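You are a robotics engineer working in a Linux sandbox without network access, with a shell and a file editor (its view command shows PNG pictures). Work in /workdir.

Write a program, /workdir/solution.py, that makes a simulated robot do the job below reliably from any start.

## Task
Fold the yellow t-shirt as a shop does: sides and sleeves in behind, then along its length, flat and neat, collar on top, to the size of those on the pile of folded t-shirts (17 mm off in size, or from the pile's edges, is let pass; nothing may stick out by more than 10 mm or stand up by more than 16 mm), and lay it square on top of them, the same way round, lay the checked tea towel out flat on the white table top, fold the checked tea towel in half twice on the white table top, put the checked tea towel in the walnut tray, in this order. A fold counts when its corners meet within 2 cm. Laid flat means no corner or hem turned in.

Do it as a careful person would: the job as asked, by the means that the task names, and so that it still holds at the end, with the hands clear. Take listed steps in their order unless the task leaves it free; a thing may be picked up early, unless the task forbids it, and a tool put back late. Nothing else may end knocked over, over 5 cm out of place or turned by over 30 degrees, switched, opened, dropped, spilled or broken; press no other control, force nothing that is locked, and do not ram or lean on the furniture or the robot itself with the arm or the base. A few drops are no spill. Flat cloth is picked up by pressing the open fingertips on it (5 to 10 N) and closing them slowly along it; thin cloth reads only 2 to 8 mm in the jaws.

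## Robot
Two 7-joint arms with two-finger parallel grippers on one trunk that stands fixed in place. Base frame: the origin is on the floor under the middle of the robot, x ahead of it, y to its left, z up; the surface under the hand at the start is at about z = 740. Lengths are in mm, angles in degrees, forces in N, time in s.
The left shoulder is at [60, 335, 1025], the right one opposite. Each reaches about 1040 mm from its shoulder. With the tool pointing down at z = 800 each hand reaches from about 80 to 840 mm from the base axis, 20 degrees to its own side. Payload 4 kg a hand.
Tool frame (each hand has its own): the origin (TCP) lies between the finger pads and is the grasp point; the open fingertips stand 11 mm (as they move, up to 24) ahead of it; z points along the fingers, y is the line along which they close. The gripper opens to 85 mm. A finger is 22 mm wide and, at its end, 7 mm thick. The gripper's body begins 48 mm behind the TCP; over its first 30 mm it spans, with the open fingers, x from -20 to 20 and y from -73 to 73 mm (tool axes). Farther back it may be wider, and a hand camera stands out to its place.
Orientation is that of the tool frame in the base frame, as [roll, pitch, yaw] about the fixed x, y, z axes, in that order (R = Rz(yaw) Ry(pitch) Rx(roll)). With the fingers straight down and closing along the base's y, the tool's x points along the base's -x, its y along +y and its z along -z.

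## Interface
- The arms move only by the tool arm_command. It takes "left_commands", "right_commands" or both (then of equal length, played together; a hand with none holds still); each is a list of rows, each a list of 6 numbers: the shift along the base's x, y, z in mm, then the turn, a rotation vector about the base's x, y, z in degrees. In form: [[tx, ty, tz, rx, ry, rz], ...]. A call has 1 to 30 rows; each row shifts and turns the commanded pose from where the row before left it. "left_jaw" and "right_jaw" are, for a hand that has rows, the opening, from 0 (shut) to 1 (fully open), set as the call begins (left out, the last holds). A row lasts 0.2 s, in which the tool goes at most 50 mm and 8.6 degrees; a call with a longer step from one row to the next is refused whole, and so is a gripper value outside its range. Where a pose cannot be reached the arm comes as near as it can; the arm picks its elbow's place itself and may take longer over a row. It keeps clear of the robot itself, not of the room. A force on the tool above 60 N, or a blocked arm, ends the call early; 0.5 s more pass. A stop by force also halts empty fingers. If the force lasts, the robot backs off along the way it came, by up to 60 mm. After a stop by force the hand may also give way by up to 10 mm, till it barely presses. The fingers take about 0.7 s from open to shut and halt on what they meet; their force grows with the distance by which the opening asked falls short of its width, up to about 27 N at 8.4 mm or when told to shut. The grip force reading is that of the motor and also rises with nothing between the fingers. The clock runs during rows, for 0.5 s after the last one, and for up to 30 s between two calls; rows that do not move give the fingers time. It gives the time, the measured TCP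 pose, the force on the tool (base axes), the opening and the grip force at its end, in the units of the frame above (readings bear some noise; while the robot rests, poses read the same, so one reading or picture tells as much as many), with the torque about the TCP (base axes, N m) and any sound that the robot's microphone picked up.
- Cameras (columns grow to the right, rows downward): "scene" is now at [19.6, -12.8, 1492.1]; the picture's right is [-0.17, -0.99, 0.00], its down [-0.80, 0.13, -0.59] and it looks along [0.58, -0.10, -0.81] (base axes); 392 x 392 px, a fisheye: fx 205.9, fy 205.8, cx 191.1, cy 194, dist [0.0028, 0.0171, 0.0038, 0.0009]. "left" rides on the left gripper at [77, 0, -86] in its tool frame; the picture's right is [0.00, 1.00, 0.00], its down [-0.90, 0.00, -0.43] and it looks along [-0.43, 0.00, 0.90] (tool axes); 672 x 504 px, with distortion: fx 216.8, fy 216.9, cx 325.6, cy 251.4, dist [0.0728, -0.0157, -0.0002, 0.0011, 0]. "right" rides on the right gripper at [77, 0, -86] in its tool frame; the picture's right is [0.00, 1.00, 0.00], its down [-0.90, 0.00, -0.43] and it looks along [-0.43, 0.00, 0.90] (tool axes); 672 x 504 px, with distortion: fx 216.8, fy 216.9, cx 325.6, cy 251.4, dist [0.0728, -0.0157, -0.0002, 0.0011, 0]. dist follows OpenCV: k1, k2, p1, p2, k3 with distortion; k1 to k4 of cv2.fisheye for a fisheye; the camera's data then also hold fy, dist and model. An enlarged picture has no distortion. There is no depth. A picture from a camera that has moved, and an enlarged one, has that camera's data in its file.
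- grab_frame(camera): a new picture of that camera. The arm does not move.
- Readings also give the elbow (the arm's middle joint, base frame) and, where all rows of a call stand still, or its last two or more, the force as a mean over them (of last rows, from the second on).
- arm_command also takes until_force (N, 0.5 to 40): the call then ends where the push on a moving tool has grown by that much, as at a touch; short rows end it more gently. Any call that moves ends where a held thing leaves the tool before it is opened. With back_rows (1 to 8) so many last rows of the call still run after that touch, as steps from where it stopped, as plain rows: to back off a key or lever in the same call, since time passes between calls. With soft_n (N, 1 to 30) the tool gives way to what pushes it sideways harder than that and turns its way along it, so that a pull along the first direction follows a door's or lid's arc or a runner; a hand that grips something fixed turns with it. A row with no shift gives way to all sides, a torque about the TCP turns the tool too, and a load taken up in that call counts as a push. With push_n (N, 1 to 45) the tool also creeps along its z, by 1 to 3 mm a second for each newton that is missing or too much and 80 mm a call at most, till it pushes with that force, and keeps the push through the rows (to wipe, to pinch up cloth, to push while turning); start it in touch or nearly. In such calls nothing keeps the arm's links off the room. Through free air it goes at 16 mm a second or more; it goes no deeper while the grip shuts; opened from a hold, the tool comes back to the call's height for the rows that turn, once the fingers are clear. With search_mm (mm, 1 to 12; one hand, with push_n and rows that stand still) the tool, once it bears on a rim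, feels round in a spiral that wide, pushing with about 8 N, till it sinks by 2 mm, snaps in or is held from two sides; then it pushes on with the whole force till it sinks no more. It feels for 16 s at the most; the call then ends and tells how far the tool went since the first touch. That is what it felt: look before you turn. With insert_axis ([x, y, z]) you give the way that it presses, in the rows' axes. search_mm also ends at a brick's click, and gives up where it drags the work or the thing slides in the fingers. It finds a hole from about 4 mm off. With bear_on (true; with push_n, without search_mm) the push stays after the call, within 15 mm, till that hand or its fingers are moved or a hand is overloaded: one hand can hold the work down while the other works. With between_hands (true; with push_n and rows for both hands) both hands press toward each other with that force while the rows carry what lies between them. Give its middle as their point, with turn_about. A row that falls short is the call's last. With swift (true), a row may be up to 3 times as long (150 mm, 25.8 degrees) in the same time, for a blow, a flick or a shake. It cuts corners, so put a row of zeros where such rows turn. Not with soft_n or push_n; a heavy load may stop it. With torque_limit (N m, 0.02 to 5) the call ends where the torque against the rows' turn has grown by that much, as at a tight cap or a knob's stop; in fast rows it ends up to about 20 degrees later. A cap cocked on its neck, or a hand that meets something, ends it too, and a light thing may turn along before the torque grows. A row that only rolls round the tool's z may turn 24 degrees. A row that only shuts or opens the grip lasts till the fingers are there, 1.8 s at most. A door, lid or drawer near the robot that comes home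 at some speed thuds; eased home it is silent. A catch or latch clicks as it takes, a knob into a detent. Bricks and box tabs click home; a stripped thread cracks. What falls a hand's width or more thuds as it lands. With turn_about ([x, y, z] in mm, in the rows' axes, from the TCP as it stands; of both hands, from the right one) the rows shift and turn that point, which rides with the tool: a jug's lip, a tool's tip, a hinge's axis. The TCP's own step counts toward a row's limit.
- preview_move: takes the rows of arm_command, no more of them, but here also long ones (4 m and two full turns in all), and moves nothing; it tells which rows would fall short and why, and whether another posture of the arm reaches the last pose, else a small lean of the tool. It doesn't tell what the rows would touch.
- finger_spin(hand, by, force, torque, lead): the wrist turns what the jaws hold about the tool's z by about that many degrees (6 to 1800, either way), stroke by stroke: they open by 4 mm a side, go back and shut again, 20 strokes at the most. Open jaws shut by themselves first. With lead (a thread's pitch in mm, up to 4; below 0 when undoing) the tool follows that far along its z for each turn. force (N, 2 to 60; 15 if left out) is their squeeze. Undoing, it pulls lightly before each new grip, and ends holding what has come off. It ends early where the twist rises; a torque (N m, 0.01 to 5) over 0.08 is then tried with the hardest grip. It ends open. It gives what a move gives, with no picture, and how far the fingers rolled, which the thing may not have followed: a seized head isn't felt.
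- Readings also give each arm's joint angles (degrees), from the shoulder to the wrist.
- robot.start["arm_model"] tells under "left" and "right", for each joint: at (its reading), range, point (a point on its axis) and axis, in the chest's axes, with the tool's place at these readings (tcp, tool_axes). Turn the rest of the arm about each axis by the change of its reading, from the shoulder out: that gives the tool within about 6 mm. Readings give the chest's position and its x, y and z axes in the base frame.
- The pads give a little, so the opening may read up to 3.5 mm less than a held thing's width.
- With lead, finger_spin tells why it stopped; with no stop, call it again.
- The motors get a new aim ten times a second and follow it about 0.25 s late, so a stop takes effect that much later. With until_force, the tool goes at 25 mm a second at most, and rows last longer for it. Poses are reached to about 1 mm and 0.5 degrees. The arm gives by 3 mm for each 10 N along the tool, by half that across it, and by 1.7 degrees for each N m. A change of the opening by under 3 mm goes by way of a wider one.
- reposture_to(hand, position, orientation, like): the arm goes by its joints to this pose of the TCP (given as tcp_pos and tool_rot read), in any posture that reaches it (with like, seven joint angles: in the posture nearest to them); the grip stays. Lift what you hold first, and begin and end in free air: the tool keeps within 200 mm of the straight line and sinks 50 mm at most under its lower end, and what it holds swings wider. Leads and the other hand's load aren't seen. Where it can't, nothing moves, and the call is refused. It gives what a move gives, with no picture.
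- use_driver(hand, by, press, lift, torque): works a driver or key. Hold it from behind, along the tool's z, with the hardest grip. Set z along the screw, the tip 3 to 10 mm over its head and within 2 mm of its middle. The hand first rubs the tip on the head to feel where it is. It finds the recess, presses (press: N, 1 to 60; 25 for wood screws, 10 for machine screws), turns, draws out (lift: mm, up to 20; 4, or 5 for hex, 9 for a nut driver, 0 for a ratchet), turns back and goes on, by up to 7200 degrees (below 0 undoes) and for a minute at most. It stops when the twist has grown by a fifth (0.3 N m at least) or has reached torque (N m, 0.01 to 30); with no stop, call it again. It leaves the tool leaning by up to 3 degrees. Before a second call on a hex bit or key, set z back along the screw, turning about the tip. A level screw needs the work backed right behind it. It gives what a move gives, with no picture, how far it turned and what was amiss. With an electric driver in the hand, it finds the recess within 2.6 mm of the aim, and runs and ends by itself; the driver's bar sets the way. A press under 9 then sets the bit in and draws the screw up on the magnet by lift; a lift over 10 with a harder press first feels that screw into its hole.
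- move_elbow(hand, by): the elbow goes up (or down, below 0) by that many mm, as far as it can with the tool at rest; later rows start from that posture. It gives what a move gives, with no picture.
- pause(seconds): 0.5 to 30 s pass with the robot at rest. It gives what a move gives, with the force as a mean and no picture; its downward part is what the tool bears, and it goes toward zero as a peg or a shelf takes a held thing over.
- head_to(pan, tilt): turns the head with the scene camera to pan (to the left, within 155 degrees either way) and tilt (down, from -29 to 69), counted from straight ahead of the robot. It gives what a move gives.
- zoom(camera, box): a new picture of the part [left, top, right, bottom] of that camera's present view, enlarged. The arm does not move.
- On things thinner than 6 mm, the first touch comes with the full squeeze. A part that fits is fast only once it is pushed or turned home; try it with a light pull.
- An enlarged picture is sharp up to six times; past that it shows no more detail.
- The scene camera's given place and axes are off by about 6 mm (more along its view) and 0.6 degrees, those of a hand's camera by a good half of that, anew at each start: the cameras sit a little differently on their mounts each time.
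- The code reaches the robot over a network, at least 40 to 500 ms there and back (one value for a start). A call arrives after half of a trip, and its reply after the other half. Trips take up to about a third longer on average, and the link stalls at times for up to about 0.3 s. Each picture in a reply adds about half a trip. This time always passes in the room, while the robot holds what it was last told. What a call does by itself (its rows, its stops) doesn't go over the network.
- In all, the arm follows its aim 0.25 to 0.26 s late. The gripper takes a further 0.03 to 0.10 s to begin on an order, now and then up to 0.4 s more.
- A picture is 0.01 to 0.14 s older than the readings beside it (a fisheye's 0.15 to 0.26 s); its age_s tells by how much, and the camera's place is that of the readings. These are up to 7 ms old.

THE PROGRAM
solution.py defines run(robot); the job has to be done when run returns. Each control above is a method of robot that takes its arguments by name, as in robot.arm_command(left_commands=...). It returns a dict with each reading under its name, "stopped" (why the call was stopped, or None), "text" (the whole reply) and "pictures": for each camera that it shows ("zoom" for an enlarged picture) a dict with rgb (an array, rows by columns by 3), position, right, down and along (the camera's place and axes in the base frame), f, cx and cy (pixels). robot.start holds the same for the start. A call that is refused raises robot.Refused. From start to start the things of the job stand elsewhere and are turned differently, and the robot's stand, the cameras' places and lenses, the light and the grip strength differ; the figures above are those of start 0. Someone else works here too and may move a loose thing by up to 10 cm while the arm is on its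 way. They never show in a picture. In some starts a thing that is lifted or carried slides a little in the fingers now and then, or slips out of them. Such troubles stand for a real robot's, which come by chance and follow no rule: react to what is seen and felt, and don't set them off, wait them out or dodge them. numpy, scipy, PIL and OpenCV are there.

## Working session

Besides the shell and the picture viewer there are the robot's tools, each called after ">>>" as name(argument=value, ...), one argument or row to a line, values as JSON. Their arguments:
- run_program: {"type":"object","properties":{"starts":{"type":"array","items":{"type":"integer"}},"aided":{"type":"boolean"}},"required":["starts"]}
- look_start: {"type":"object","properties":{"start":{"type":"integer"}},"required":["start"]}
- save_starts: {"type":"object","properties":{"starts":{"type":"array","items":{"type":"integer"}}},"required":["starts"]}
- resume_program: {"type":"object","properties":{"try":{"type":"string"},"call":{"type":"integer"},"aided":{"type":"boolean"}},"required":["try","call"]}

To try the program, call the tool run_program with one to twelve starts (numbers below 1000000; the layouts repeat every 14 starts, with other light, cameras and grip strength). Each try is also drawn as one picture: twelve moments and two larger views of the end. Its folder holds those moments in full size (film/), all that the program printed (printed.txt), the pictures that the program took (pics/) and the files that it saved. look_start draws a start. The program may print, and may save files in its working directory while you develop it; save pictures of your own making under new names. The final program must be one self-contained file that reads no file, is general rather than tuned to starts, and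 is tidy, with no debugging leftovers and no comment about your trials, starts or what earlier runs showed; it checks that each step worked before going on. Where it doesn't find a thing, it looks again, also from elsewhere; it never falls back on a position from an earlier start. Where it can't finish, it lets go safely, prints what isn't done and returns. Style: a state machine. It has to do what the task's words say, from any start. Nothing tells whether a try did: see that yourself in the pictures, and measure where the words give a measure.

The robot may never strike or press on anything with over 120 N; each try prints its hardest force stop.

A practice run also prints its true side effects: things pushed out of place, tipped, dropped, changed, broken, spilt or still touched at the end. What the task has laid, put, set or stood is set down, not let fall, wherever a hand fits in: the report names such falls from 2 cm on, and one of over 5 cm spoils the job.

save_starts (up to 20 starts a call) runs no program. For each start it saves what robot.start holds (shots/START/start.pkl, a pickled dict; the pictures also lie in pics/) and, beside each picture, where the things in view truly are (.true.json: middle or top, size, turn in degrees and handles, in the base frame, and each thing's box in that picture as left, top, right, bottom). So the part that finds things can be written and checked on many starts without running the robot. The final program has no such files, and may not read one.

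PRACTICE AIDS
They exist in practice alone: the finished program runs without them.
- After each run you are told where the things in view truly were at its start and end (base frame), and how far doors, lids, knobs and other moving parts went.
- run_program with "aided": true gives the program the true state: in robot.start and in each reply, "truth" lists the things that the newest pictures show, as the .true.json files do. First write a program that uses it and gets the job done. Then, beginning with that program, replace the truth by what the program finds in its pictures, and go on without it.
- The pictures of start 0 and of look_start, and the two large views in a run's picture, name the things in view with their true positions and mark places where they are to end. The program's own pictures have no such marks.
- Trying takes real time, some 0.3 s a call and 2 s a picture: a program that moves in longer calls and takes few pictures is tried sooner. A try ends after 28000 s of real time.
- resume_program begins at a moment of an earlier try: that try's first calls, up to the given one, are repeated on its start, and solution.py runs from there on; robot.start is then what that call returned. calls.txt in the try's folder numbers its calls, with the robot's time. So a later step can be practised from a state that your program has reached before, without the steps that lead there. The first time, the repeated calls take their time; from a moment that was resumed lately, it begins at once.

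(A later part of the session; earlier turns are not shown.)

```bash
cd /workdir && cat src/g_job.py
```

```text
# ---------------------------------------------------------------- the job

class Job:
    """The state machine. A state is a method that looks, acts and names the next state."""

    # state: (how often it may be entered, the state that follows a setback in it)
    STATES = {
        "survey": (3, "survey"),
        "park_tray": (6, "park_tray"),
        "spread_shirt": (30, "spread_shirt"),
        "shake_out_shirt": (6, "spread_shirt"),
        "fold_first_side": (8, "spread_shirt"),
        "fold_second_side": (8, "fold_second_side"),
        "fetch_pile": (12, "fetch_pile"),
        "fold_onto_pile": (6, "fetch_pile"),
        "check_shirt": (6, "check_shirt"),
        "return_pile": (16, "return_pile"),
        "spread_towel": (90, "spread_towel"),
        "lift_towel": (40, "spread_towel"),
        "smooth_towel": (30, "spread_towel"),
        "square_towel": (30, "spread_towel"),
        "halve_towel": (8, "spread_towel"),
        "quarter_towel": (8, "quarter_towel"),
        "fetch_tray": (14, "fetch_tray"),
        "load_tray": (6, "fetch_tray"),
        "check_towel": (6, "check_towel"),
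        "unload_tray": (8, "unload_tray"),
        "return_tray": (8, "return_tray"),
    }
    STEPS = ("fold the t-shirt and lay it on the pile", "put the pile back in its place",
             "lay the tea towel out flat", "fold the tea towel in half twice", "put the tea towel in the tray",
             "put the tray back in its place")
    STRIP_LENGTH, STRIP_WIDTHS, HEM_GAP = 446.0, np.array([174.0, 187.0]), 14.0
    COLLAR_HALF, TOW_HEIGHT, PILE_RELEASE, SHOULDER_RELEASE = 230.0, 105.0, 18.0, 4.0
    OVERHANG, EDGE_GRIP, GRAB, SQUARE = 21.0, 19.0, (9, 8, 36), 0.5

    def __init__(self, robot):
        self.arms = Arms(robot)
        self.bench = Bench(self.arms)
        self.visits = Counter()
        self.done = dict.fromkeys(self.STEPS, False)
        self.pile_home = self.tray_home = self.dock = None
        self.shirt = self.shirt_frame = self.packet_offset = None
        self.towel = None
        self.last_held = np.empty((0, 2))
        self.best_area = self.idle_lifts = self.pushes = self.strokes = self.tugs = 0

    def run(self, state="survey"):
        while state != "finished":
            limit, after_setback = self.STATES[state]
            self.visits[state] += 1
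            if self.visits[state] > limit:
                print(f"Giving up in {state}.")
                break
            try:
                state = getattr(self, state)()
            except Setback as setback:
                print(f"{state}: {setback}")
                self.bench.set_down()
                state = after_setback
        left = [step for step, done in self.done.items() if not done]
        print("Not done: " + "; ".join(left) if left else "The job is done.")

    def mark(self, step, done=True):
        self.done[self.STEPS[step]] = done

    # -- making room

    def survey(self):
        bench = self.bench
        for hand in HANDS:
            self.arms.reset_posture(hand)
        bench.calibrate()
        view = bench.overview()
        self.tray_home = bench.see_tray(view)
        bench.pile_height = self.arms.feel_height(find_pile(view, bench.table, bench.pile_height).origin, 85) + 2
        self.arms.withdraw()
        self.pile_home = bench.see_pile(view)
        bench.choose_zone()
        self.dock = self.choose_dock()
        return "park_tray"

    def choose_dock(self):
        """Where the pile is to stand for both hands to reach it, with room for the shirt before its collar."""
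        pile, table = self.bench.pile, self.bench.table
        near, left = table.origin + table.size / [-2, 2]
        ahead = pile.size[0] / 2 + self.HEM_GAP + self.STRIP_LENGTH
        y = min(-110, left - 20 - ahead)
        way = y - pile.origin[1]
        leans = np.arange(-4.0, 13.0)
        arc = pile.origin[0] - way * np.tan(np.radians(wrap(pile.angle - 90) + leans) / 2)
        xs = arc + np.clip(near + 128 - arc, -way ** 2 / 2000, way ** 2 / 2000)
        best = np.argmin(abs(xs - ahead * np.sin(np.radians(leans)) - near - 130) + 3 * abs(leans))
        return Frame((xs[best], y), 90 + leans[best])

    def park_tray(self):
        """Slide the tray out of the room that the cloths and the pile need."""
        bench = self.bench
        tray = bench.see_tray()
        beside_dock = self.dock.moved(350, -90)
        areas = [bench.zone, Box(beside_dock.origin, beside_dock.angle, (480, 400))]
        areas += [Box(frame.origin, frame.angle, bench.pile.size + [90, 40])
                  for frame in steered(self.pile_home, self.dock, 4)]
        needed = np.vstack([resample(area.corners(-inset), 40) for area in areas
                            for inset in np.arange(0, area.size.min() / 2, 90)])
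        if bench.tray_clearance(np.r_[tray.origin, tray.angle][None], needed)[0] > -12:
            return "spread_towel" if self.packet_offset else "spread_shirt"
        places = bench.tray_places()
        places = places[bench.tray_room(places) > 10]
        cost = (norm(places - np.r_[tray.origin, tray.angle]) + 4 * np.maximum(0, 35 - bench.tray_room(places))
                + 25 * np.maximum(0, 5 - bench.tray_clearance(places, needed)))
        bench.slide_tray(places[np.argsort(cost)[:60:6]])
        return "park_tray"

    def clear_towel_away(self, far):
        """Slide the heaped towel beside the working strip, and with far into the table's far corner."""
        bench = self.bench
        if "towel" not in bench.cloth_borders:
            return False
        heap = bounding_box(bench.cloth_borders["towel"], 0)
        middle = heap.origin - [12, 0]
        edge = bench.table.corners(-15)[0] - heap.size / 2
        goal = np.minimum(bench.spot(570, 235 + heap.size[1] / 2), edge)
        goal = np.array([goal[0] if far else middle[0], max(goal[1], min(middle[1], edge[1]))])
        if norm(goal - middle) < (90 if far else 35):
            return False
        bench.shift_heap(middle, goal)
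        bench.overview()
        return True

    # -- the shirt

    def see_shirt(self, floor=0.0, thickness=5.0):
        self.shirt = Shirt(*self.bench.look("shirt"), floor, thickness)
        return self.shirt

    def spread_shirt(self):
        """Lift the shirt by its tips till the shoulders show, then by those, till it lies flat, face up."""
        bench = self.bench
        if self.visits["spread_shirt"] == 1:
            self.clear_towel_away(far=False)
        shirt = self.see_shirt()
        if shirt.area > 1.15e5 and shirt.print_shows:
            self.shirt_frame = whole = shirt.fit(*PATTERN)
            if shirt.match(whole, "chest") > 0.5 and shirt.match(whole, "hem", "waist") > 0.25 \
                    and shirt.match(whole, "shoulder", "collar") > 0.1:
                self.idle_lifts = 0
                return "fold_first_side"
        self.idle_lifts += 1
        if self.idle_lifts > 7 or bench.pile.beyond(shirt.centre) < 40:
            return "shake_out_shirt"
        top = shirt.fit("collar", "shoulder", "chest") if shirt.area > 6e4 else None
        if top and shirt.match(top, "collar") + shirt.match(top, "shoulder") > 1.0:
            outward = top.axes[0]
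            grips = [(shirt.closest(top.world([396, 130 * sign])) - 16 * outward, top.angle) for sign in (1, -1)]
            with contextlib.suppress(OutOfReach):
                bench.lift_and_lay(grips, lambda span: 385, outward=outward, turn_over=not shirt.print_shows,
                                   opening=34, release=self.SHOULDER_RELEASE)
                return "spread_shirt"
        self.lift_by_tips(Cloth(shirt.view, shirt.view.opened(shirt.mask, 9)))
        return "spread_shirt"

    def lift_by_tips(self, heap):
        """Lift a cloth by its near left and near right tips; draw them apart first if they lie to one side."""
        bench = self.bench
        grips = [heap.tip_grip(heap.extreme(ray(way)), 18) for way in (140, -112)]
        for hand, (point, _) in zip(HANDS, grips):
            if SIDE[hand] * bench.zone.local(point)[1] < 20:
                return bench.draw(point, bench.spot(350, 100 * SIDE[hand]))
        try:
            bench.lift_and_lay(grips, lambda span: 390, opening=44, near=85)
        except OutOfReach:
            bench.draw(grips[1][0], bench.spot(300, -170))

    def shake_out_shirt(self):
        """Hang the shirt from one end, so that all its folds fall open."""
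        bench = self.bench
        on_pile = bench.pile.beyond(self.see_shirt().centre) < 0
        shirt = self.see_shirt(bench.pile_height) if on_pile else self.shirt
        way = bench.pile.axes[0] if on_pile or not self.shirt_frame else self.shirt_frame.axes[0]
        grip = shirt.tip_grip(shirt.extreme(way), 20)
        self.idle_lifts, self.packet_offset = 0, None
        bench.trail_out(grip, 460, bench.pile_height * (bench.pile.beyond(grip[0]) < 25))
        return "spread_shirt"

    def side_crease(self, frame, asides):
        """The two points, at hem and shoulder, by which a side is folded under."""
        return np.array([frame.world([self.shirt.crossing(frame, asides[0])[0] + 17, asides[0]]),
                         frame.world([self.shirt.crossing(frame, asides[1])[1] - 19, asides[1]])])

    def fold_first_side(self):
        """Hang the shirt from one side's crease and lay it down in line with the pile's dock."""
        frame = self.shirt_frame
        neck = self.shirt.refine(frame, np.vstack([pattern_edge("collar"), pattern_edge("shoulder")])).world([410, 0])
        frame = Frame(frame.origin, heading(neck - frame.origin))
        if self.clear_towel_away(far=True):
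            self.clear_towel_away(far=True)
        points = self.side_crease(frame, self.STRIP_WIDTHS / 2 + 3)
        self.shirt_frame = self.dock.moved(self.bench.pile.size[0] / 2 + self.HEM_GAP + 5)
        crease, span = between(points, frame.angle + 90)
        goal, _ = between(self.shirt_frame.world(frame.local(points)), self.shirt_frame.angle + 90)
        self.bench.fold_under(crease, span, goal.moved(-12), 310, stretch=4)
        return "fold_second_side"

    def fold_second_side(self):
        """Lift the other crease till side and sleeve hang, and lay it down again with them behind."""
        shirt, frame = self.see_shirt(), self.shirt_frame
        edge, stray = shirt.side(frame, 1)
        size = bounding_box(shirt.border, frame.angle).size
        self.note("first side", np.polyval(edge, [15, 400]), stray, size, shirt.area)
        self.pushes = 0
        if size[1] < self.STRIP_WIDTHS[1] + 25:
            return "fetch_pile"
        if self.fault(not shirt.print_shows or stray > 14 or abs(size[0] - self.STRIP_LENGTH) > 35
                      or abs(np.polyval(edge, [15, 400]) - self.STRIP_WIDTHS / 2).max() > 25, "first side fold"):
            return "shake_out_shirt"
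        points = self.side_crease(frame, np.polyval(edge, [15, 400]) - self.STRIP_WIDTHS - 3)
        crease, span = between(points, frame.angle - 90)
        lift = [(crease, along, height, 0) for along, height in ((0, 2), (-60, 110), (-165, 172), (-150, 135))]
        self.bench.carry(lift + laying(crease.moved(-12), 7, 28), span, stretch=4)
        return "fetch_pile"

    def fetch_pile(self):
        """Check the strip that the shirt now is, and push the pile up to its hem."""
        bench = self.bench
        shirt = self.see_shirt(thickness=10)
        strip = shirt.folded_box(self.shirt_frame)
        (left, left_stray), (right, right_stray) = (shirt.side(strip, sign) for sign in (1, -1))
        widths = np.polyval(left - right, [-200, 180])
        self.note("strip", strip.origin, strip.angle, strip.size, widths, left_stray, right_stray)
        if self.fault(not shirt.print_shows or abs(strip.size[0] - self.STRIP_LENGTH) > 30
                      or max(left_stray, right_stray) > 14 or abs(widths - self.STRIP_WIDTHS).max() > 24, "strip"):
            return "return_pile"
        self.shirt_frame = strip
        pile = bench.see_pile()
        goal = strip.moved(-strip.size[0] / 2 - self.HEM_GAP - pile.size[0] / 2)
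        if pile.local(goal.origin)[0] > 25:
            bench.push_pile(goal)
            pile = bench.see_pile()
        self.note("pile", goal.local(pile.origin), pile.angle - goal.angle)
        return "fetch_pile" if pile.local(goal.origin)[0] > 40 else "fold_onto_pile"

    def fold_onto_pile(self):
        """Tow the strip by its middle, low over its own hem half, which rolls under, and onto the pile."""
        strip, pile, floor = self.shirt_frame, self.bench.pile, self.bench.pile_height
        crease = strip.moved(strip.size[0] / 2 - self.COLLAR_HALF, turn=180)
        sides = self.shirt.crossing(crease.moved(0, turn=90), 0)
        crease = crease.moved(0, np.mean(sides))
        goal = pile.moved(15 - pile.size[0] / 2, turn=180)
        high = self.TOW_HEIGHT
        tow = [(crease.toward(goal, part), 0, height, 0) for part, height in
               ((0, 2), (0.06, 0.65 * high), (0.22, high), (0.5, high + 10), (0.66, floor + 20 + 0.55 * high))]
        self.bench.carry(tow + laying(goal, floor + self.PILE_RELEASE, 20), np.ptp(sides) - 42, opening=44, settle=4)
        return "check_shirt"

    def check_shirt(self):
        """Measure the folded shirt against the pile under it."""
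        pile = self.bench.pile
        shirt = self.see_shirt(self.bench.pile_height, 16)
        box = shirt.folded_box(pile)
        local = pile.local(shirt.border)
        half = pile.size / 2 + 3
        (left, left_stray), (right, right_stray) = (shirt.side(pile, sign) for sign in (1, -1))
        ends = np.array([local[:, 0].max(), -local[:, 0].min()]) - half[0]
        sides = np.array([np.polyval(left, [-90, 80]), -np.polyval(right, [-90, 80])]) - half[1]
        off = max(abs(ends).max(), abs(sides).max(), abs(ends.sum()), abs(sides.sum(axis=0)).max())
        self.note("packet", ends, sides, left_stray, right_stray)
        self.mark(0, not self.fault(not shirt.print_shows or off > 17 or max(left_stray, right_stray) > 10, "packet"))
        self.packet_offset = (*box.local(pile.origin), pile.angle - box.angle)
        self.pushes = 0
        return "return_pile"

    def return_pile(self):
        bench = self.bench
        if self.packet_offset:
            under = self.see_shirt(bench.pile_height, 16).folded_box(bench.pile).moved(*self.packet_offset)
            bench.pile = Box(under.origin, under.angle, bench.pile.size)
        else:
            bench.see_pile()
        miss = bench.pile.local(self.pile_home.origin)
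        self.note("pile from home", miss, bench.pile.angle - self.pile_home.angle)
        if abs(miss[0]) > 15 and self.pushes < 3:
            self.pushes += 1
            bench.push_pile(self.pile_home)
            bench.pile = self.pile_home
            return "return_pile"
        self.mark(1, norm(miss) < 40)
        self.idle_lifts = 0
        return "spread_towel" if self.done[self.STEPS[0]] else "shake_out_shirt"

    # -- the towel

    def see_towel(self, thickness=2.0):
        self.towel = Towel(*self.bench.look("towel"), self.bench.table, thickness)
        return self.towel

    def lies_open(self, towel, least_area, shortfall, corner_loss):
        return (towel.area > least_area * TOWEL_SIZE.prod() and (TOWEL_SIZE - towel.side_lengths()).max() < shortfall
                and towel.corner_losses().max() < corner_loss)

    def spread_towel(self):
        """Choose what the towel needs next to lie flat and square."""
        towel = self.see_towel()
        flat = self.lies_open(towel, 0.95, 20, 9)
        self.mark(2, flat)
        if not self.lies_open(towel, 0.9, 50, 24):
            return "lift_towel"
        if self.strokes == 0:
            return "smooth_towel"
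        if abs(towel.skew()) > 12 and self.tugs < 2:
            return "square_towel"
        if flat and abs(towel.skew()) < 18:
            return "halve_towel"
        return "smooth_towel" if self.strokes < 2 and not flat else "lift_towel"

    def lift_towel(self):
        """Lift the towel by a hem if one shows, else by two tips, else by one, and lay it down trailing."""
        towel = self.towel
        nearly = towel.area > 0.88 * TOWEL_SIZE.prod()
        self.idle_lifts = 0 if nearly or towel.area > 1.05 * self.best_area else self.idle_lifts + 1
        self.best_area = max(self.best_area, towel.area)
        self.strokes = self.tugs = 0
        for ends, is_hem in self.towel_lifts(towel) if self.idle_lifts < 3 else ():
            with contextlib.suppress(OutOfReach):
                self.note("lift", is_hem, ends)
                self.last_held = self.bench.lift_and_lay(
                    self.towel_grips(towel, ends, is_hem), lambda span: np.interp(span, [270, 370, 470], [435, 310, 270]),
                    outward=np.mean(ends, axis=0) - towel.centre, opening=38, near=90, release=24,
                    slack=16 if is_hem else 50)
                return "spread_towel"
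        tip = max(towel.tips(), default=0,
                  key=lambda i: towel.corner_likeness(i) + norm(towel.border[i] - towel.centre) / 300
                  - max(0, towel.border[i][0] - 780) / 150)
        self.note("trail", towel.border[tip])
        self.last_held, self.best_area, self.idle_lifts = np.empty((0, 2)), 0, 0
        self.bench.trail_out(towel.tip_grip(towel.border[tip], 20), 470)
        return "spread_towel"

    def towel_grips(self, towel, ends, is_hem):
        if not is_hem:
            return [towel.tip_grip(end, 21) for end in ends]
        along = unit(ends[1] - ends[0])
        return [(end + 19 * sign * along + 13 * left_of(along), heading(along) + 90) for end, sign in zip(ends, (1, -1))]

    def towel_lifts(self, towel):
        """(two points, whether they end a hem) to lift the towel by, most promising first."""
        def just_held(ends):
            return all((norm(self.last_held - end) < 60).any() for end in ends)

        hems = [(ends, True) for score, *ends in towel.hems() if score > 0.45 and not just_held(ends)]
        corner = {tip: towel.corner_likeness(tip) for tip in towel.tips()}
        pairs = [(norm(towel.border[i] - towel.border[j]), corner[i] + corner[j], towel.border[[i, j]])
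                 for i, j in itertools.combinations(corner, 2)]
        pairs = [(apart + 150 * corners, ends) for apart, corners, ends in pairs if apart > 150 and not just_held(ends)]
        pairs = [(ends, False) for score, ends in sorted(pairs, key=lambda pair: -pair[0]) if score > 330]
        return hems[:3] + pairs[:2]

    def smooth_towel(self):
        """Stroke along the long hems out over the corners; the second time along those that fall short."""
        towel = self.towel
        self.strokes += 1
        shortfalls = (0.985 * TOWEL_SIZE - towel.side_lengths()).ravel()
        for hem in (0, 2) if self.strokes == 1 else np.flatnonzero(shortfalls >= min(8, shortfalls.max())):
            ends = towel.corners[[hem, (hem + 1) % 4]]
            out = unit(ends - ends[::-1])
            inward = left_of(out[1])
            starts = np.array([towel.closest(point) for point in ends - (50 if hem % 2 else 62) * out]) + 13 * inward
            with contextlib.suppress(OutOfReach):
                self.note("stroke", hem)
                self.bench.stroke_out(starts, ends + 22 * out + 8 * inward - starts)
            if abs(out[0, 0]) > 0.5:
                self.arms.withdraw()
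        return "spread_towel"

    def square_towel(self):
        """Draw the two blunt corners of a skewed towel apart."""
        towel = self.towel
        self.tugs += 1
        blunt = towel.corners[int(towel.skew() > 0)::2]
        out = unit(blunt - blunt[::-1])
        self.bench.tug(blunt - 35 * out, (1 + abs(towel.skew()) / 4) * out)
        return "spread_towel"

    def halve_towel(self):
        """Hang the towel from its middle and lay it down doubled, one end over the table's edge."""
        bench, towel = self.bench, self.towel
        self.best_area = 0
        corners = towel.corners
        lengthwise, crosswise = unit([[1, -1, -1, 1], [1, 1, -1, -1]] @ corners)
        middle = Frame(corners.mean(axis=0), heading(self.SQUARE * left_of(lengthwise) + (1 - self.SQUARE) * crosswise))
        crease, span = between(middle.world(np.c_[towel.crossing(middle, 0), [0, 0]]), -90)
        goal = Frame((bench.spot(span / 2 - self.OVERHANG)[0], 45), -90)
        bench.fold_under(crease, span - 32, goal, TOWEL_SIZE[0] / 2, release=6, opening=34)
        return "quarter_towel"

    def is_folded(self, towel, size):
        """Whether the layers lie on each other: a corner that missed would make the outline larger."""
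        excess = bounding_box(towel.border, towel.box.angle).size - size
        self.note("folded?", towel.box.size - size, excess, towel.side_lengths() - size, towel.corner_losses())
        return not self.fault(excess.max() > 16 or (towel.side_lengths() - size).min() < -22, "towel fold")

    def quarter_towel(self):
        """Turn the overhanging end over onto the far one, corners onto corners."""
        towel = self.see_towel(4)
        if not self.is_folded(towel, TOWEL_SIZE[::-1] / [1, 2]):
            return "spread_towel"
        near, far = (np.array([towel.extreme(ray(way * SIDE[hand])) for hand in HANDS]) for way in (135, 45))
        starts = np.c_[[self.bench.spot(-self.EDGE_GRIP)[0]] * 2, near[:, 1] + [-20, 20]]
        beyond = starts[:, 0] - near[:, 0]
        self.note("beyond", beyond)
        if self.fault(beyond.min() < -6 or beyond.max() > 14, "overhang"):
            return "spread_towel"
        ends = np.c_[far[:, 0] - beyond - 1, starts[:, 1] + far[0, 1] - near[0, 1] + [0, 2]]
        self.bench.fold_over(dict(zip(HANDS, starts)), dict(zip(HANDS, ends)))
        return "fetch_tray"

    def fetch_tray(self):
        """Check the twice folded towel, and slide the tray up behind it."""
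        bench = self.bench
        towel = self.see_towel(9)
        self.mark(3, self.is_folded(towel, TOWEL_SIZE / 2))
        if not self.done[self.STEPS[3]]:
            return "unload_tray"
        tray = bench.see_tray()
        goal = np.array([towel.border[:, 0].max() + 24 + tray.size[1] / 2, towel.centre[1], 90])
        if norm(tray.origin - goal[:2]) > 60 or abs(wrap(tray.angle - 90, 180)) > 15:
            bench.slide_tray([goal])
            tray = bench.see_tray()
        return "load_tray" if norm(tray.origin - goal[:2]) <= 60 and abs(wrap(tray.angle - 90, 180)) <= 15 else "fetch_tray"

    def load_tray(self):
        """Hang the towel from its last fold and lay it on the tray's floor."""
        towel, tray = self.towel, self.bench.tray
        start, goal = (Frame(box.origin, 180 + wrap(box.angle + 90, 180)) for box in (towel.box, tray))
        reach = np.mean([towel.crossing(start, aside)[1] for aside in (-75, 75)]) - self.GRAB[0]
        start, goal = start.moved(reach), goal.moved(reach - 12)
        ways = [(start, 0, self.GRAB[1], 0), (start, -35, 75, 0), (start, -105, 185, 0), (goal, -155, 185, 0),
                (goal, -118, 135, 0), (goal, -55, 65, 0), (goal, 0, 20, -15), (goal, 4, 45, -15)]
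        self.bench.carry(ways, towel.box.size[0] - 44, opening=self.GRAB[2], stretch=-4, settle=4, press=False)
        return "check_towel"

    def towel_in_tray(self):
        self.arms.withdraw()
        tray = self.bench.tray
        view = self.bench.close_view(tray.corners(), 40)
        mask = towel_mask(view, self.bench.table)
        if view.area(mask) < 4e3:
            return False
        border = Cloth(view, mask, TRAY_FLOOR + 3, TRAY_FLOOR + 9).border
        size = bounding_box(border, fit_box(border).angle).size
        self.note("in tray?", tray.beyond(border).max(), size - TOWEL_SIZE / 2)
        return not self.fault(tray.beyond(border).max() > 0 or (size - TOWEL_SIZE / 2).max() > 18
                              or (size - TOWEL_SIZE / 2).min() < -30, "towel in the tray")

    def check_towel(self):
        self.mark(4, self.towel_in_tray())
        return "return_tray" if self.done[self.STEPS[4]] else "unload_tray"

    def unload_tray(self):
        """Get a towel that is to be folded anew clear of the tray."""
        bench = self.bench
        tray, towel = bench.tray, self.see_towel()
        if tray.beyond(towel.border).min() > 0:
            return "park_tray"
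        bench.draw(towel.centre, bench.spot(150, 300), lift=160)
        return "unload_tray"

    def return_tray(self):
        bench, home = self.bench, self.tray_home
        tray = bench.see_tray()
        self.note("tray from home", tray.origin - home.origin, wrap(tray.angle - home.angle, 180))
        if norm(tray.origin - home.origin) > 20 or abs(wrap(tray.angle - home.angle, 180)) > 10:
            bench.slide_tray([np.r_[home.origin, home.angle]])
            return "return_tray"
        self.mark(5)
        return "finished"

    def note(self, *values):
        pass

    def fault(self, found, what):
        if found:
            print(f"The {what} is not neat; doing it again.")
        return found


def run(robot):
    Job(robot).run()
```

```bash
cd /workdir && cat src/f_handling.py
```

```text
# ---------------------------------------------------------------- handling cloth, tray and pile

class Bench:
    """The table, what stands on it, and the handling that shirt and towel share."""

    ZONE_HALF_WIDTH = 255.0

    def __init__(self, arms):
        self.arms = arms
        self.eye = Eye(arms)
        self.table = self.tray = self.pile = self.zone = None
        self.pile_height = 40.0
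        self.cloth_borders = {}

    # -- looking

    def calibrate(self):
        sightings = []
        for x in (430, 650, 540):
            spots = {hand: np.array([x, 190 * SIDE[hand]]) for hand in HANDS}
            self.arms.move({hand: pose(spot, 120, heading(spot - self.eye.camera()[:2]))
                            for hand, spot in spots.items()}, jaws=dict.fromkeys(HANDS, 0), rest=3)
            sightings += filter(None, map(self.eye.fingertip, HANDS))
            if len(sightings) >= 4:
                return self.eye.calibrate(sightings)
        raise Setback("the head camera does not make out the fingertips")

    def close_view(self, border, margin=45.0, tile=330.0):
        return self.eye.top_view(border.min(axis=0) - margin, border.max(axis=0) + margin, tile=tile)

    def overview(self):
        """A top view of the whole table; notes where the cloths lie."""
        self.arms.withdraw()
        if self.table is None:
            view = self.eye.top_view((290, -900), (1100, 900), mm=2, tile=650)
            self.table = find_table(view)
        else:
            view = self.eye.top_view(*self.table.corners(70)[[2, 0]], mm=2, tile=700)
        masks = {"shirt": shirt_mask(view, self.table), "towel": towel_mask(view, self.table)}
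        self.cloth_borders = {name: view.outline(mask, 12) for name, mask in masks.items()
                              if view.area(mask) > 4e3}
        return view

    def see_tray(self, overview=None):
        rough = find_tray(overview or self.overview(), self.table)
        self.tray = find_tray(self.close_view(rough.corners(), 60, 480), self.table)
        return self.tray

    def see_pile(self, overview=None):
        rough = find_pile(overview or self.overview(), self.table, self.pile_height)
        self.pile = find_pile(self.close_view(rough.corners(), 60, 420), self.table, self.pile_height)
        return self.pile

    def look(self, name):
        """(top view, mask) of the shirt or the towel, close up."""
        self.arms.withdraw()
        mask_of = shirt_mask if name == "shirt" else towel_mask
        view = self.eye.top_view(*self.zone.corners(70)[[2, 0]] + [[0, -60], [0, 220]], mm=2, tile=1000)
        mask = mask_of(view, self.table)
        if view.area(mask) < 4e3 or mask[:, :8].any() or mask[:, -8:].any():
            view = self.overview()
            mask = mask_of(view, self.table)
        if view.area(mask) >= 4e3:
            view = self.close_view(view.outline(mask), 40)
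            mask = mask_of(view, self.table)
        if view.area(mask) < 4e3:
            raise Setback(f"the {name} is not in view")
        self.cloth_borders[name] = view.outline(mask, 12)
        return view, mask

    def choose_zone(self):
        """The strip of table to work on: before the robot, clear of the pile, with room beside it."""
        pile, table = self.pile.corners(12)[:, 1], self.table
        ys = np.arange(-300.0, 301.0, 5.0)
        on_pile = np.minimum(ys - pile.min(), pile.max() - ys) + self.ZONE_HALF_WIDTH
        cramped = abs(ys - table.origin[1]) + 425 - table.size[1] / 2
        y = ys[np.argmin(abs(ys - 30) + 20 * np.maximum(0, on_pile) + 3 * np.maximum(0, cramped))]
        self.zone = Box((table.origin[0], y), 0, (table.size[0], 2 * self.ZONE_HALF_WIDTH))

    def spot(self, depth, aside=0.0):
        """A point of the working strip, counted from the middle of its near edge."""
        return self.zone.world([depth - self.zone.size[0] / 2, aside])

    # -- the tray

    def tray_clearance(self, places, points):
        """Distance from the nearest of the points to the tray at each of these [x, y, heading]."""
        half = self.tray.size / 2 + 4
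        along = ray(places[:, 2])[:, None]
        offsets = points - places[:, None, :2]
        return np.maximum(abs((offsets * along).sum(axis=-1)) - half[0],
                          abs((offsets * left_of(along)).sum(axis=-1)) - half[1]).min(axis=1)

    def tray_room(self, places):
        """Free room round the tray at each of these places."""
        cloths = [border for border in self.cloth_borders.values()
                  if min(thing.beyond(border.mean(axis=0)) for thing in (self.tray, self.pile)) > 0]
        obstacles = np.vstack([resample(self.pile.corners(12), 20), *cloths])
        along = abs(ray(places[:, 2]))
        extent = along * (self.tray.size[0] / 2 + 4) + along[:, ::-1] * (self.tray.size[1] / 2 + 4)
        to_edges = self.table.size / 2 - abs(places[:, :2] - self.table.origin) - extent
        return np.minimum(self.tray_clearance(places, obstacles), to_edges.min(axis=1))

    def tray_places(self, step=20):
        """Places on the table for the tray, as [x, y, heading]."""
        low, high = self.table.corners(-110)[[2, 0]]
        axes = (np.arange(low[0], high[0], step), np.arange(low[1], high[1], step),
                self.tray.angle + np.arange(-90, 91, 15))
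        return np.stack(np.meshgrid(*axes), axis=-1).reshape(-1, 3)

    def tray_route(self, goal):
        """The shortest free way to slide the tray to a place, straight or with one bend."""
        start = np.r_[self.tray.origin, self.tray.angle]
        goal = np.r_[goal[:2], start[2] + wrap(goal[2] - start[2], 180)]
        needed = min(12, *(self.tray_room(np.array([start, goal])) - 3))
        bends = self.tray_places(50)
        bends = np.vstack([(start + goal) / 2, bends[self.tray_room(bends) > needed]])
        lengths = norm(bends - start) + norm(bends - goal)
        for bend in bends[np.argsort(lengths)[:400]]:
            route = np.vstack([np.linspace(start, bend, 13), np.linspace(bend, goal, 13)[1:]])
            if self.tray_room(route).min() > needed:
                return route[::4]
        return None

    def tray_grips(self, route):
        """(cost, plan) for each way that one hand can hold a rim all along the route."""
        found = []
        for hand, rim, flip, tilt in itertools.product(HANDS, range(4), (90, -90), (0, 15, 30, 42)):
            spots = route[:, :2] + (self.tray.size[rim % 2] / 2) * ray(route[:, 2] + 90 * rim)
            yaws = route[:, 2] + 90 * rim + flip
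            rolls = yaws - heading(spots - SHOULDER[hand][:2])
            unwind = wrap(rolls.mean()) - rolls.mean()
            track = np.array([pose(spot, TRAY_HEIGHT - 13 - tilt / 10, yaw + unwind, tilt * ray(yaw))
                              for spot, yaw in zip(spots, yaws)])
            roll = abs(rolls + unwind).max()
            if roll < 150 and all(self.arms.posture(hand, p, p[4:])[2] for p in track):
                found.append((tilt + 0.1 * roll + 8 * (rim % 2 == 0), {hand: track}))
        return sorted(found, key=lambda grip: grip[0])

    def slide_tray(self, goals):
        """Take the tray by its rim and slide it toward the first of the goals that one grip can serve."""
        arms = self.arms
        routes = [route for route in map(self.tray_route, goals) if route is not None]
        for stops, route in itertools.product((7, 5, 3), routes):
            for _, plan in self.tray_grips(route[:stops])[:3]:
                (hand, track), = plan.items()
                if not arms.can_follow([{hand: raised(track[0], 110)}] + as_path(plan)):
                    continue
                arms.move({hand: raised(track[0], 110)}, {hand: raised(track[0], 26)}, jaws={hand: 26})
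                if arms.move({hand: track[0], "step": 5}, until_force=5)["stopped"]:
                    raise Setback("the fingers do not fit over the tray's rim")
                arms.move(jaws={hand: 0}, rest=1)
                arms.check_hold([hand])
                arms.move(*as_path({hand: raised(track, 2)}, step=35), {hand: track[-1]})
                arms.move(jaws={hand: 20}, rest=1)
                arms.move({hand: raised(track[-1], 90)})
                return
        raise Setback("no way to move the tray")

    # -- the pile

    def push_pile(self, goal):
        """Slide the pile lengthwise with the edges of two upright fingers, steering it as far as it lets."""
        arms, pile = self.arms, self.pile
        along, aside = pile.local(goal.origin)
        turn = np.clip(wrap(goal.angle - pile.angle), -abs(along) / 5, abs(along) / 5)
        arc = along * np.tan(np.radians(turn / 2))
        frames = steered(pile, pile.moved(along, arc + np.clip(aside - arc, -along ** 2 / 1300, along ** 2 / 1300), turn))

        def at(frame, gap):
            behind = frame.world([-np.sign(along) * (pile.size[0] / 2 + 12 + gap), 0])
            return pose(behind, 5 - finger_retreat(FULL_OPENING), frame.angle)

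        plan = arms.choose([[at(pile, 25)] + [at(frame, 0) for frame in frames] + [at(frames[-1], 25)]], 0)
        (hand, track), = plan.items()
        arms.hover({hand: track[0]}, FULL_OPENING, 130)
        arms.move({hand: raised(track[0], 60)})
        if arms.move({hand: track[0], "step": 5}, until_force=6)["stopped"] and arms.at[hand][2] > track[0][2] + 12:
            raise Setback("the fingers do not get down behind the pile")
        arms.move(*as_path(plan, 1, 2, step=12), *as_path(plan, 2, -1, step=20))
        arms.move({hand: track[-1]})

    # -- cloth

    def take(self, plan, opening, press=True):
        """Pinch the cloth at the first poses of a plan; a fold that bulges up needs no pressing."""
        arms, poses = self.arms, as_path(plan)[0]
        arms.hover(poses, opening, 130)
        if press:
            return arms.pinch(poses, opening)
        arms.move({hand: raised(p, 14) for hand, p in poses.items()}, poses, rest=1)
        arms.move(jaws=dict.fromkeys(poses, 0), rest=2)
        missed = {hand: raised(p, 2 - p[2]) for hand, p in poses.items() if not arms.holds(hand)}
        if missed:
            arms.hover(missed, opening, 30)
            arms.pinch(missed, opening)

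    def shift_heap(self, start, goal):
        """Take a heap of cloth by its middle and slide it aside."""
        arms = self.arms
        plan = arms.choose([[pose(start, 6, 0), pose(start, 20, 0), pose(goal, 20, 0), pose(goal, 12, 0)]], 90)
        (hand, track), = plan.items()
        arms.move({hand: raised(track[0], 140)}, {hand: raised(track[0], 30)}, {hand: track[0], "step": 15},
                  jaws={hand: 75})
        arms.move(jaws={hand: 0}, rest=1)
        if not arms.holds(hand):
            self.take({hand: raised(track, -4)}, 50)
        arms.move(*as_path(plan, 1))
        arms.let_go([hand], 70)

    def draw(self, start, goal, lift=25.0):
        """Pinch a point of a cloth and draw it along the table."""
        yaw = heading(goal - start)
        track = [pose(start, 2, yaw), pose(start + 0.25 * (goal - start), lift, yaw),
                 pose(start + 0.8 * (goal - start), lift, yaw), pose(goal, 5, yaw)]
        plan = self.arms.choose([track], 90)
        self.take(plan, 40)
        self.arms.move(*as_path(plan, 1))
        self.arms.let_go(plan, away=dict.fromkeys(plan, 15 * unit(goal - start)))

    def trail_out(self, grip, length, floor=0.0):
        """Hang a cloth from one (point, yaw) grip and lay it out long across the working strip."""
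        arms = self.arms
        plan = arms.choose([[pose(grip[0], floor + 2, grip[1])]], 60)
        (hand, track), = plan.items()
        self.take(plan, 42)
        yaw = np.clip(track[0][3], -60, 60)

        def at(aside, height, **extra):
            return {hand: pose(self.spot(230, 25 + SIDE[hand] * aside), height, yaw), **extra}

        arms.move({hand: raised(track[0], 200)}, at(0, length + 70), at(-240, length + 40), rest=4)
        arms.move(at(-160, length - 50, step=35), at(190, 65), at(260, 20, step=30))
        arms.let_go([hand], 45, {hand: np.array([0, 20 * SIDE[hand]])})

    def lift_and_lay(self, grips, hang, *, outward=None, turn_over=False, opening=40.0, near=80.0, release=4.0,
                     slack=40.0):
        """Hang a cloth from two (point, yaw) grips, stretch it and lay it down trailing.

        hang(span) is how far it hangs. It is laid the way that outward, from the cloth to the held edge,
        then points, which keeps its top side up; with turn_over the other way; else away from the robot.
        Returns where the hands let go.
        """
        arms = self.arms
        plan = self.choose_lift(grips, slack)
        self.take(plan, opening)
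        yaws = {hand: plan[hand][1][3] for hand in HANDS}
        turn = yaws["left"] - plan["left"][0][3]
        away = outward is None or (ray(heading(outward) + turn)[0] > 0) != turn_over
        span = norm(plan["left"][1][:2] - plan["right"][1][:2])

        def pair(depth, height, width, **extra):
            return {**{hand: pose(self.spot(depth, SIDE[hand] * width / 2), height, yaws[hand],
                                  (0, -SIDE[hand] * lean_apart(width))) for hand in HANDS}, **extra}

        depth, high = (200 if away else 400), hang(span) + 50
        arms.move({hand: raised(arms.at[hand], 150) for hand in HANDS}, pair(depth, high, span))
        arms.check_hold(HANDS)
        arms.move(pair(depth, high, min(540, span + 300), step=6), until_force=2.8)
        span = norm(arms.at["left"][:2] - arms.at["right"][:2]) - 6
        self.hung(span)
        length = hang(span)
        sense = 1 if away else -1
        end = near + length if away else near
        arms.move(pair(end - sense * (length + 90), length + 30, span), rest=3)
        arms.move(pair(end - sense * (length - 20), length - 45, span, step=36),
                  pair(end - sense * 70, release + 40, span), pair(end, release, span, step=25))
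        arms.check_hold(HANDS)
        ends = np.array([arms.at[hand][:2] for hand in HANDS])
        arms.let_go(HANDS, 28 + 0.7 * release, {hand: np.array([10 * sense, 8 * SIDE[hand]]) for hand in HANDS})
        return ends

    def touch(self, starts, ways):
        """Set the shut fingertips on two points, broadside to the ways they are to slide; gives the plan."""
        plan = self.arms.choose([[pose(start, 3, heading(way) + 90), pose(start + way, 3, heading(way) + 90)]
                                 for start, way in zip(starts, ways)], 30)
        self.arms.move(*({hand: raised(track[0], by) for hand, track in plan.items()} for by in (90, 14, 0)),
                       jaws=dict.fromkeys(HANDS, 0))
        return plan

    def stroke_out(self, starts, ways, press=2.0):
        """Stroke a cloth outward from two points, each hand in turn holding it down for the other."""
        arms = self.arms
        plan = self.touch(starts, ways)
        for hand, other in (HANDS, HANDS[::-1]):
            start, end = plan[hand]
            arms.slide({hand: (end - start)[:2], other: (0, 0)}, press)
            if hand == HANDS[0]:
                arms.move({hand: raised(end, 28)}, {hand: raised(start, 28)}, {hand: start, "step": 15})
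        arms.move({hand: raised(arms.at[hand], 90) for hand in HANDS})

    def tug(self, starts, ways, press=3.0):
        """Press on two points of a cloth and draw them along the table."""
        arms = self.arms
        plan = self.touch(starts, ways)
        arms.slide({hand: (end - start)[:2] for hand, (start, end) in plan.items()}, press)
        arms.move({hand: raised(arms.at[hand], 90) for hand in HANDS})

    def hung(self, span):
        pass

    def choose_lift(self, grips, slack):
        """Plan from the two pinches to where the hands hold the cloth side by side."""
        span = max(140, norm(grips[0][0] - grips[1][0]) - 15)
        found = []
        for ordered in (grips, grips[::-1]):
            turn = wrap(90 - heading(ordered[0][0] - ordered[1][0]))
            tracks = [[pose(point, 2, yaw), pose(self.spot(300, SIDE[hand] * span / 2), 200, yaw + turn,
                                                 (0, -SIDE[hand] * lean_apart(span)))]
                      for hand, (point, yaw) in zip(HANDS, ordered)]
            if abs(turn) < 125:
                found += [(cost + 0.4 * abs(turn), plan) for cost, plan in self.arms.plans(tracks, slack, [HANDS])]
        return self.arms.first_workable(found)

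    def carry(self, ways, span, *, twist=90.0, opening=36.0, stretch=0.0, settle=3, press=True):
        """Pinch the cloth at two points and lead both hands, side by side, through the ways.

        A way is (frame, along, height, lean): the hands' middle lies that far along the frame's heading.
        They rest after the first few ways, let go at the last but one and leave by the last.
        """
        arms = self.arms
        yaws = np.unwrap([frame.angle for frame, *_ in ways], period=360) + twist
        tracks = [[pose(frame.world([along, sign * (span + stretch * (i > 0)) / 2]), height, yaws[i],
                        [lean, -sign * lean_apart(span)] @ frame.axes)
                   for i, (frame, along, height, lean) in enumerate(ways)] for sign in (1, -1)]
        plan = arms.choose(tracks, 10)
        self.take(plan, opening, press)
        arms.move(*as_path(plan, 1, settle, step=40), rest=2)
        arms.sync()
        arms.check_hold(HANDS)
        self.held()
        arms.move(*as_path(plan, settle, -1, step=30))
        arms.check_hold(HANDS)
        out = {hand: track[-1] - track[-2] for hand, track in plan.items()}
        arms.let_go(HANDS, away={hand: out[hand][:2] for hand in HANDS}, rise=out["left"][2])

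    def held(self):
        pass

    def fold_under(self, crease, span, goal, hang, *, release=7.0, tilt=28.0, **options):
        """Lift a cloth by a crease till it hangs, and lay it down with the crease leading.

        What lay ahead of the crease, a frame, ends underneath; the crease ends at the goal.
        """
        top, start = hang + 25, goal.moved(-hang - 30)
        aloft = crease.moved(-0.3 * hang)
        swing = [(aloft.toward(start, part), 0, top, 0) for part in (0, 1 / 3, 2 / 3, 1)]
        self.carry([(crease, 0, 2, 0), *swing, (goal, 25 - hang, hang - 35, 0), *laying(goal, release, tilt)],
                   span, settle=5, **options)

    def fold_over(self, starts, ends):
        """Take an end that overhangs the table's edge from both sides, and turn it over onto ends[hand]."""
        arms = self.arms

        def at(part, height, roll, **extra):
            lean = [5 * (1 - part), 45 + 30 * np.sin(np.radians(roll))]
            return {**{hand: pose(starts[hand] + part * (ends[hand] - starts[hand]), height, SIDE[hand] * roll,
                                  np.multiply(lean, [1, -SIDE[hand]])) for hand in HANDS}, **extra}

        arc = [at(*way, step=25) for way in
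               ((0.04, 18, 15), (0.2, 58, 50), (0.5, 118, 90), (0.8, 78, 125), (0.95, 32, 160), (1, 8, 180))]
        arms.move(at(0, 110, 0), at(0, 30, 0), jaws=dict.fromkeys(HANDS, 72))
        if arms.move(at(0, -6, 0, step=5), until_force=6)["stopped"] and arms.at["left"][2] > 0:
            raise Setback("the fingers do not get past the table's edge")
        arms.move(jaws=dict.fromkeys(HANDS, 0), rest=2)
        arms.check_hold(HANDS)
        arms.move(*arc)
        arms.check_hold(HANDS)
        arms.let_go(HANDS, 18, {hand: np.array([0, 35 * SIDE[hand]]) for hand in HANDS})

    def set_down(self):
        """Lower what the hands hold onto the table, let go and clear them."""
        arms = self.arms
        arms.sync()
        shut = [hand for hand in HANDS if arms.jaws[hand] == 0]
        high = [hand for hand in shut if arms.holds(hand) and arms.at[hand][2] > 30]
        if high and self.zone:
            with contextlib.suppress(Setback):
                arms.withdraw([hand for hand in HANDS if not arms.holds(hand)])
                middle = np.mean([arms.at[hand][:2] for hand in high], axis=0)
                over = {hand: arms.at[hand] + pose(self.spot(300, 60) - middle, 0, 0) for hand in high}
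                low = {hand: np.r_[p[0] - min(p[2], 130), p[1], 65, p[3:]] for hand, p in over.items()}
                arms.move(over, low)
                arms.move({hand: raised(p, -55) for hand, p in low.items()}, until_force=4)
        with contextlib.suppress(Setback):
            if shut:
                arms.move(jaws=dict.fromkeys(shut, 28), rest=2)
            arms.move({hand: raised(arms.at[hand], 100) for hand in HANDS})
        for hand in sorted(HANDS, key=lambda hand: -SIDE[hand] * arms.at[hand][1]):
            with contextlib.suppress(Setback):
                arms.withdraw([hand])
                continue
            with contextlib.suppress(Setback):
                arms.reset_posture(hand)


def lean_apart(span):
    """How far two hands lean apart to have room side by side."""
    return np.interp(span, [140, 260], [15, 0])


def laying(goal, release, tilt):
    """The last ways of a carry: tow the held edge to the goal, fingers trailing, and leave ahead."""
    return [(goal, -90, release + 43, -tilt / 2), (goal, -33, release + 20, -tilt), (goal, 0, release, -tilt),
            (goal, 8 + 0.4 * tilt, release + 22, -tilt)]


def between(points, heading_near):
    """(frame, span) of a line through two points, headed square to it and nearest to the given way."""
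    across = heading(points[1] - points[0]) + 90
    return Frame(np.mean(points, axis=0), heading_near + wrap(across - heading_near, 180)), norm(points[1] - points[0])
```

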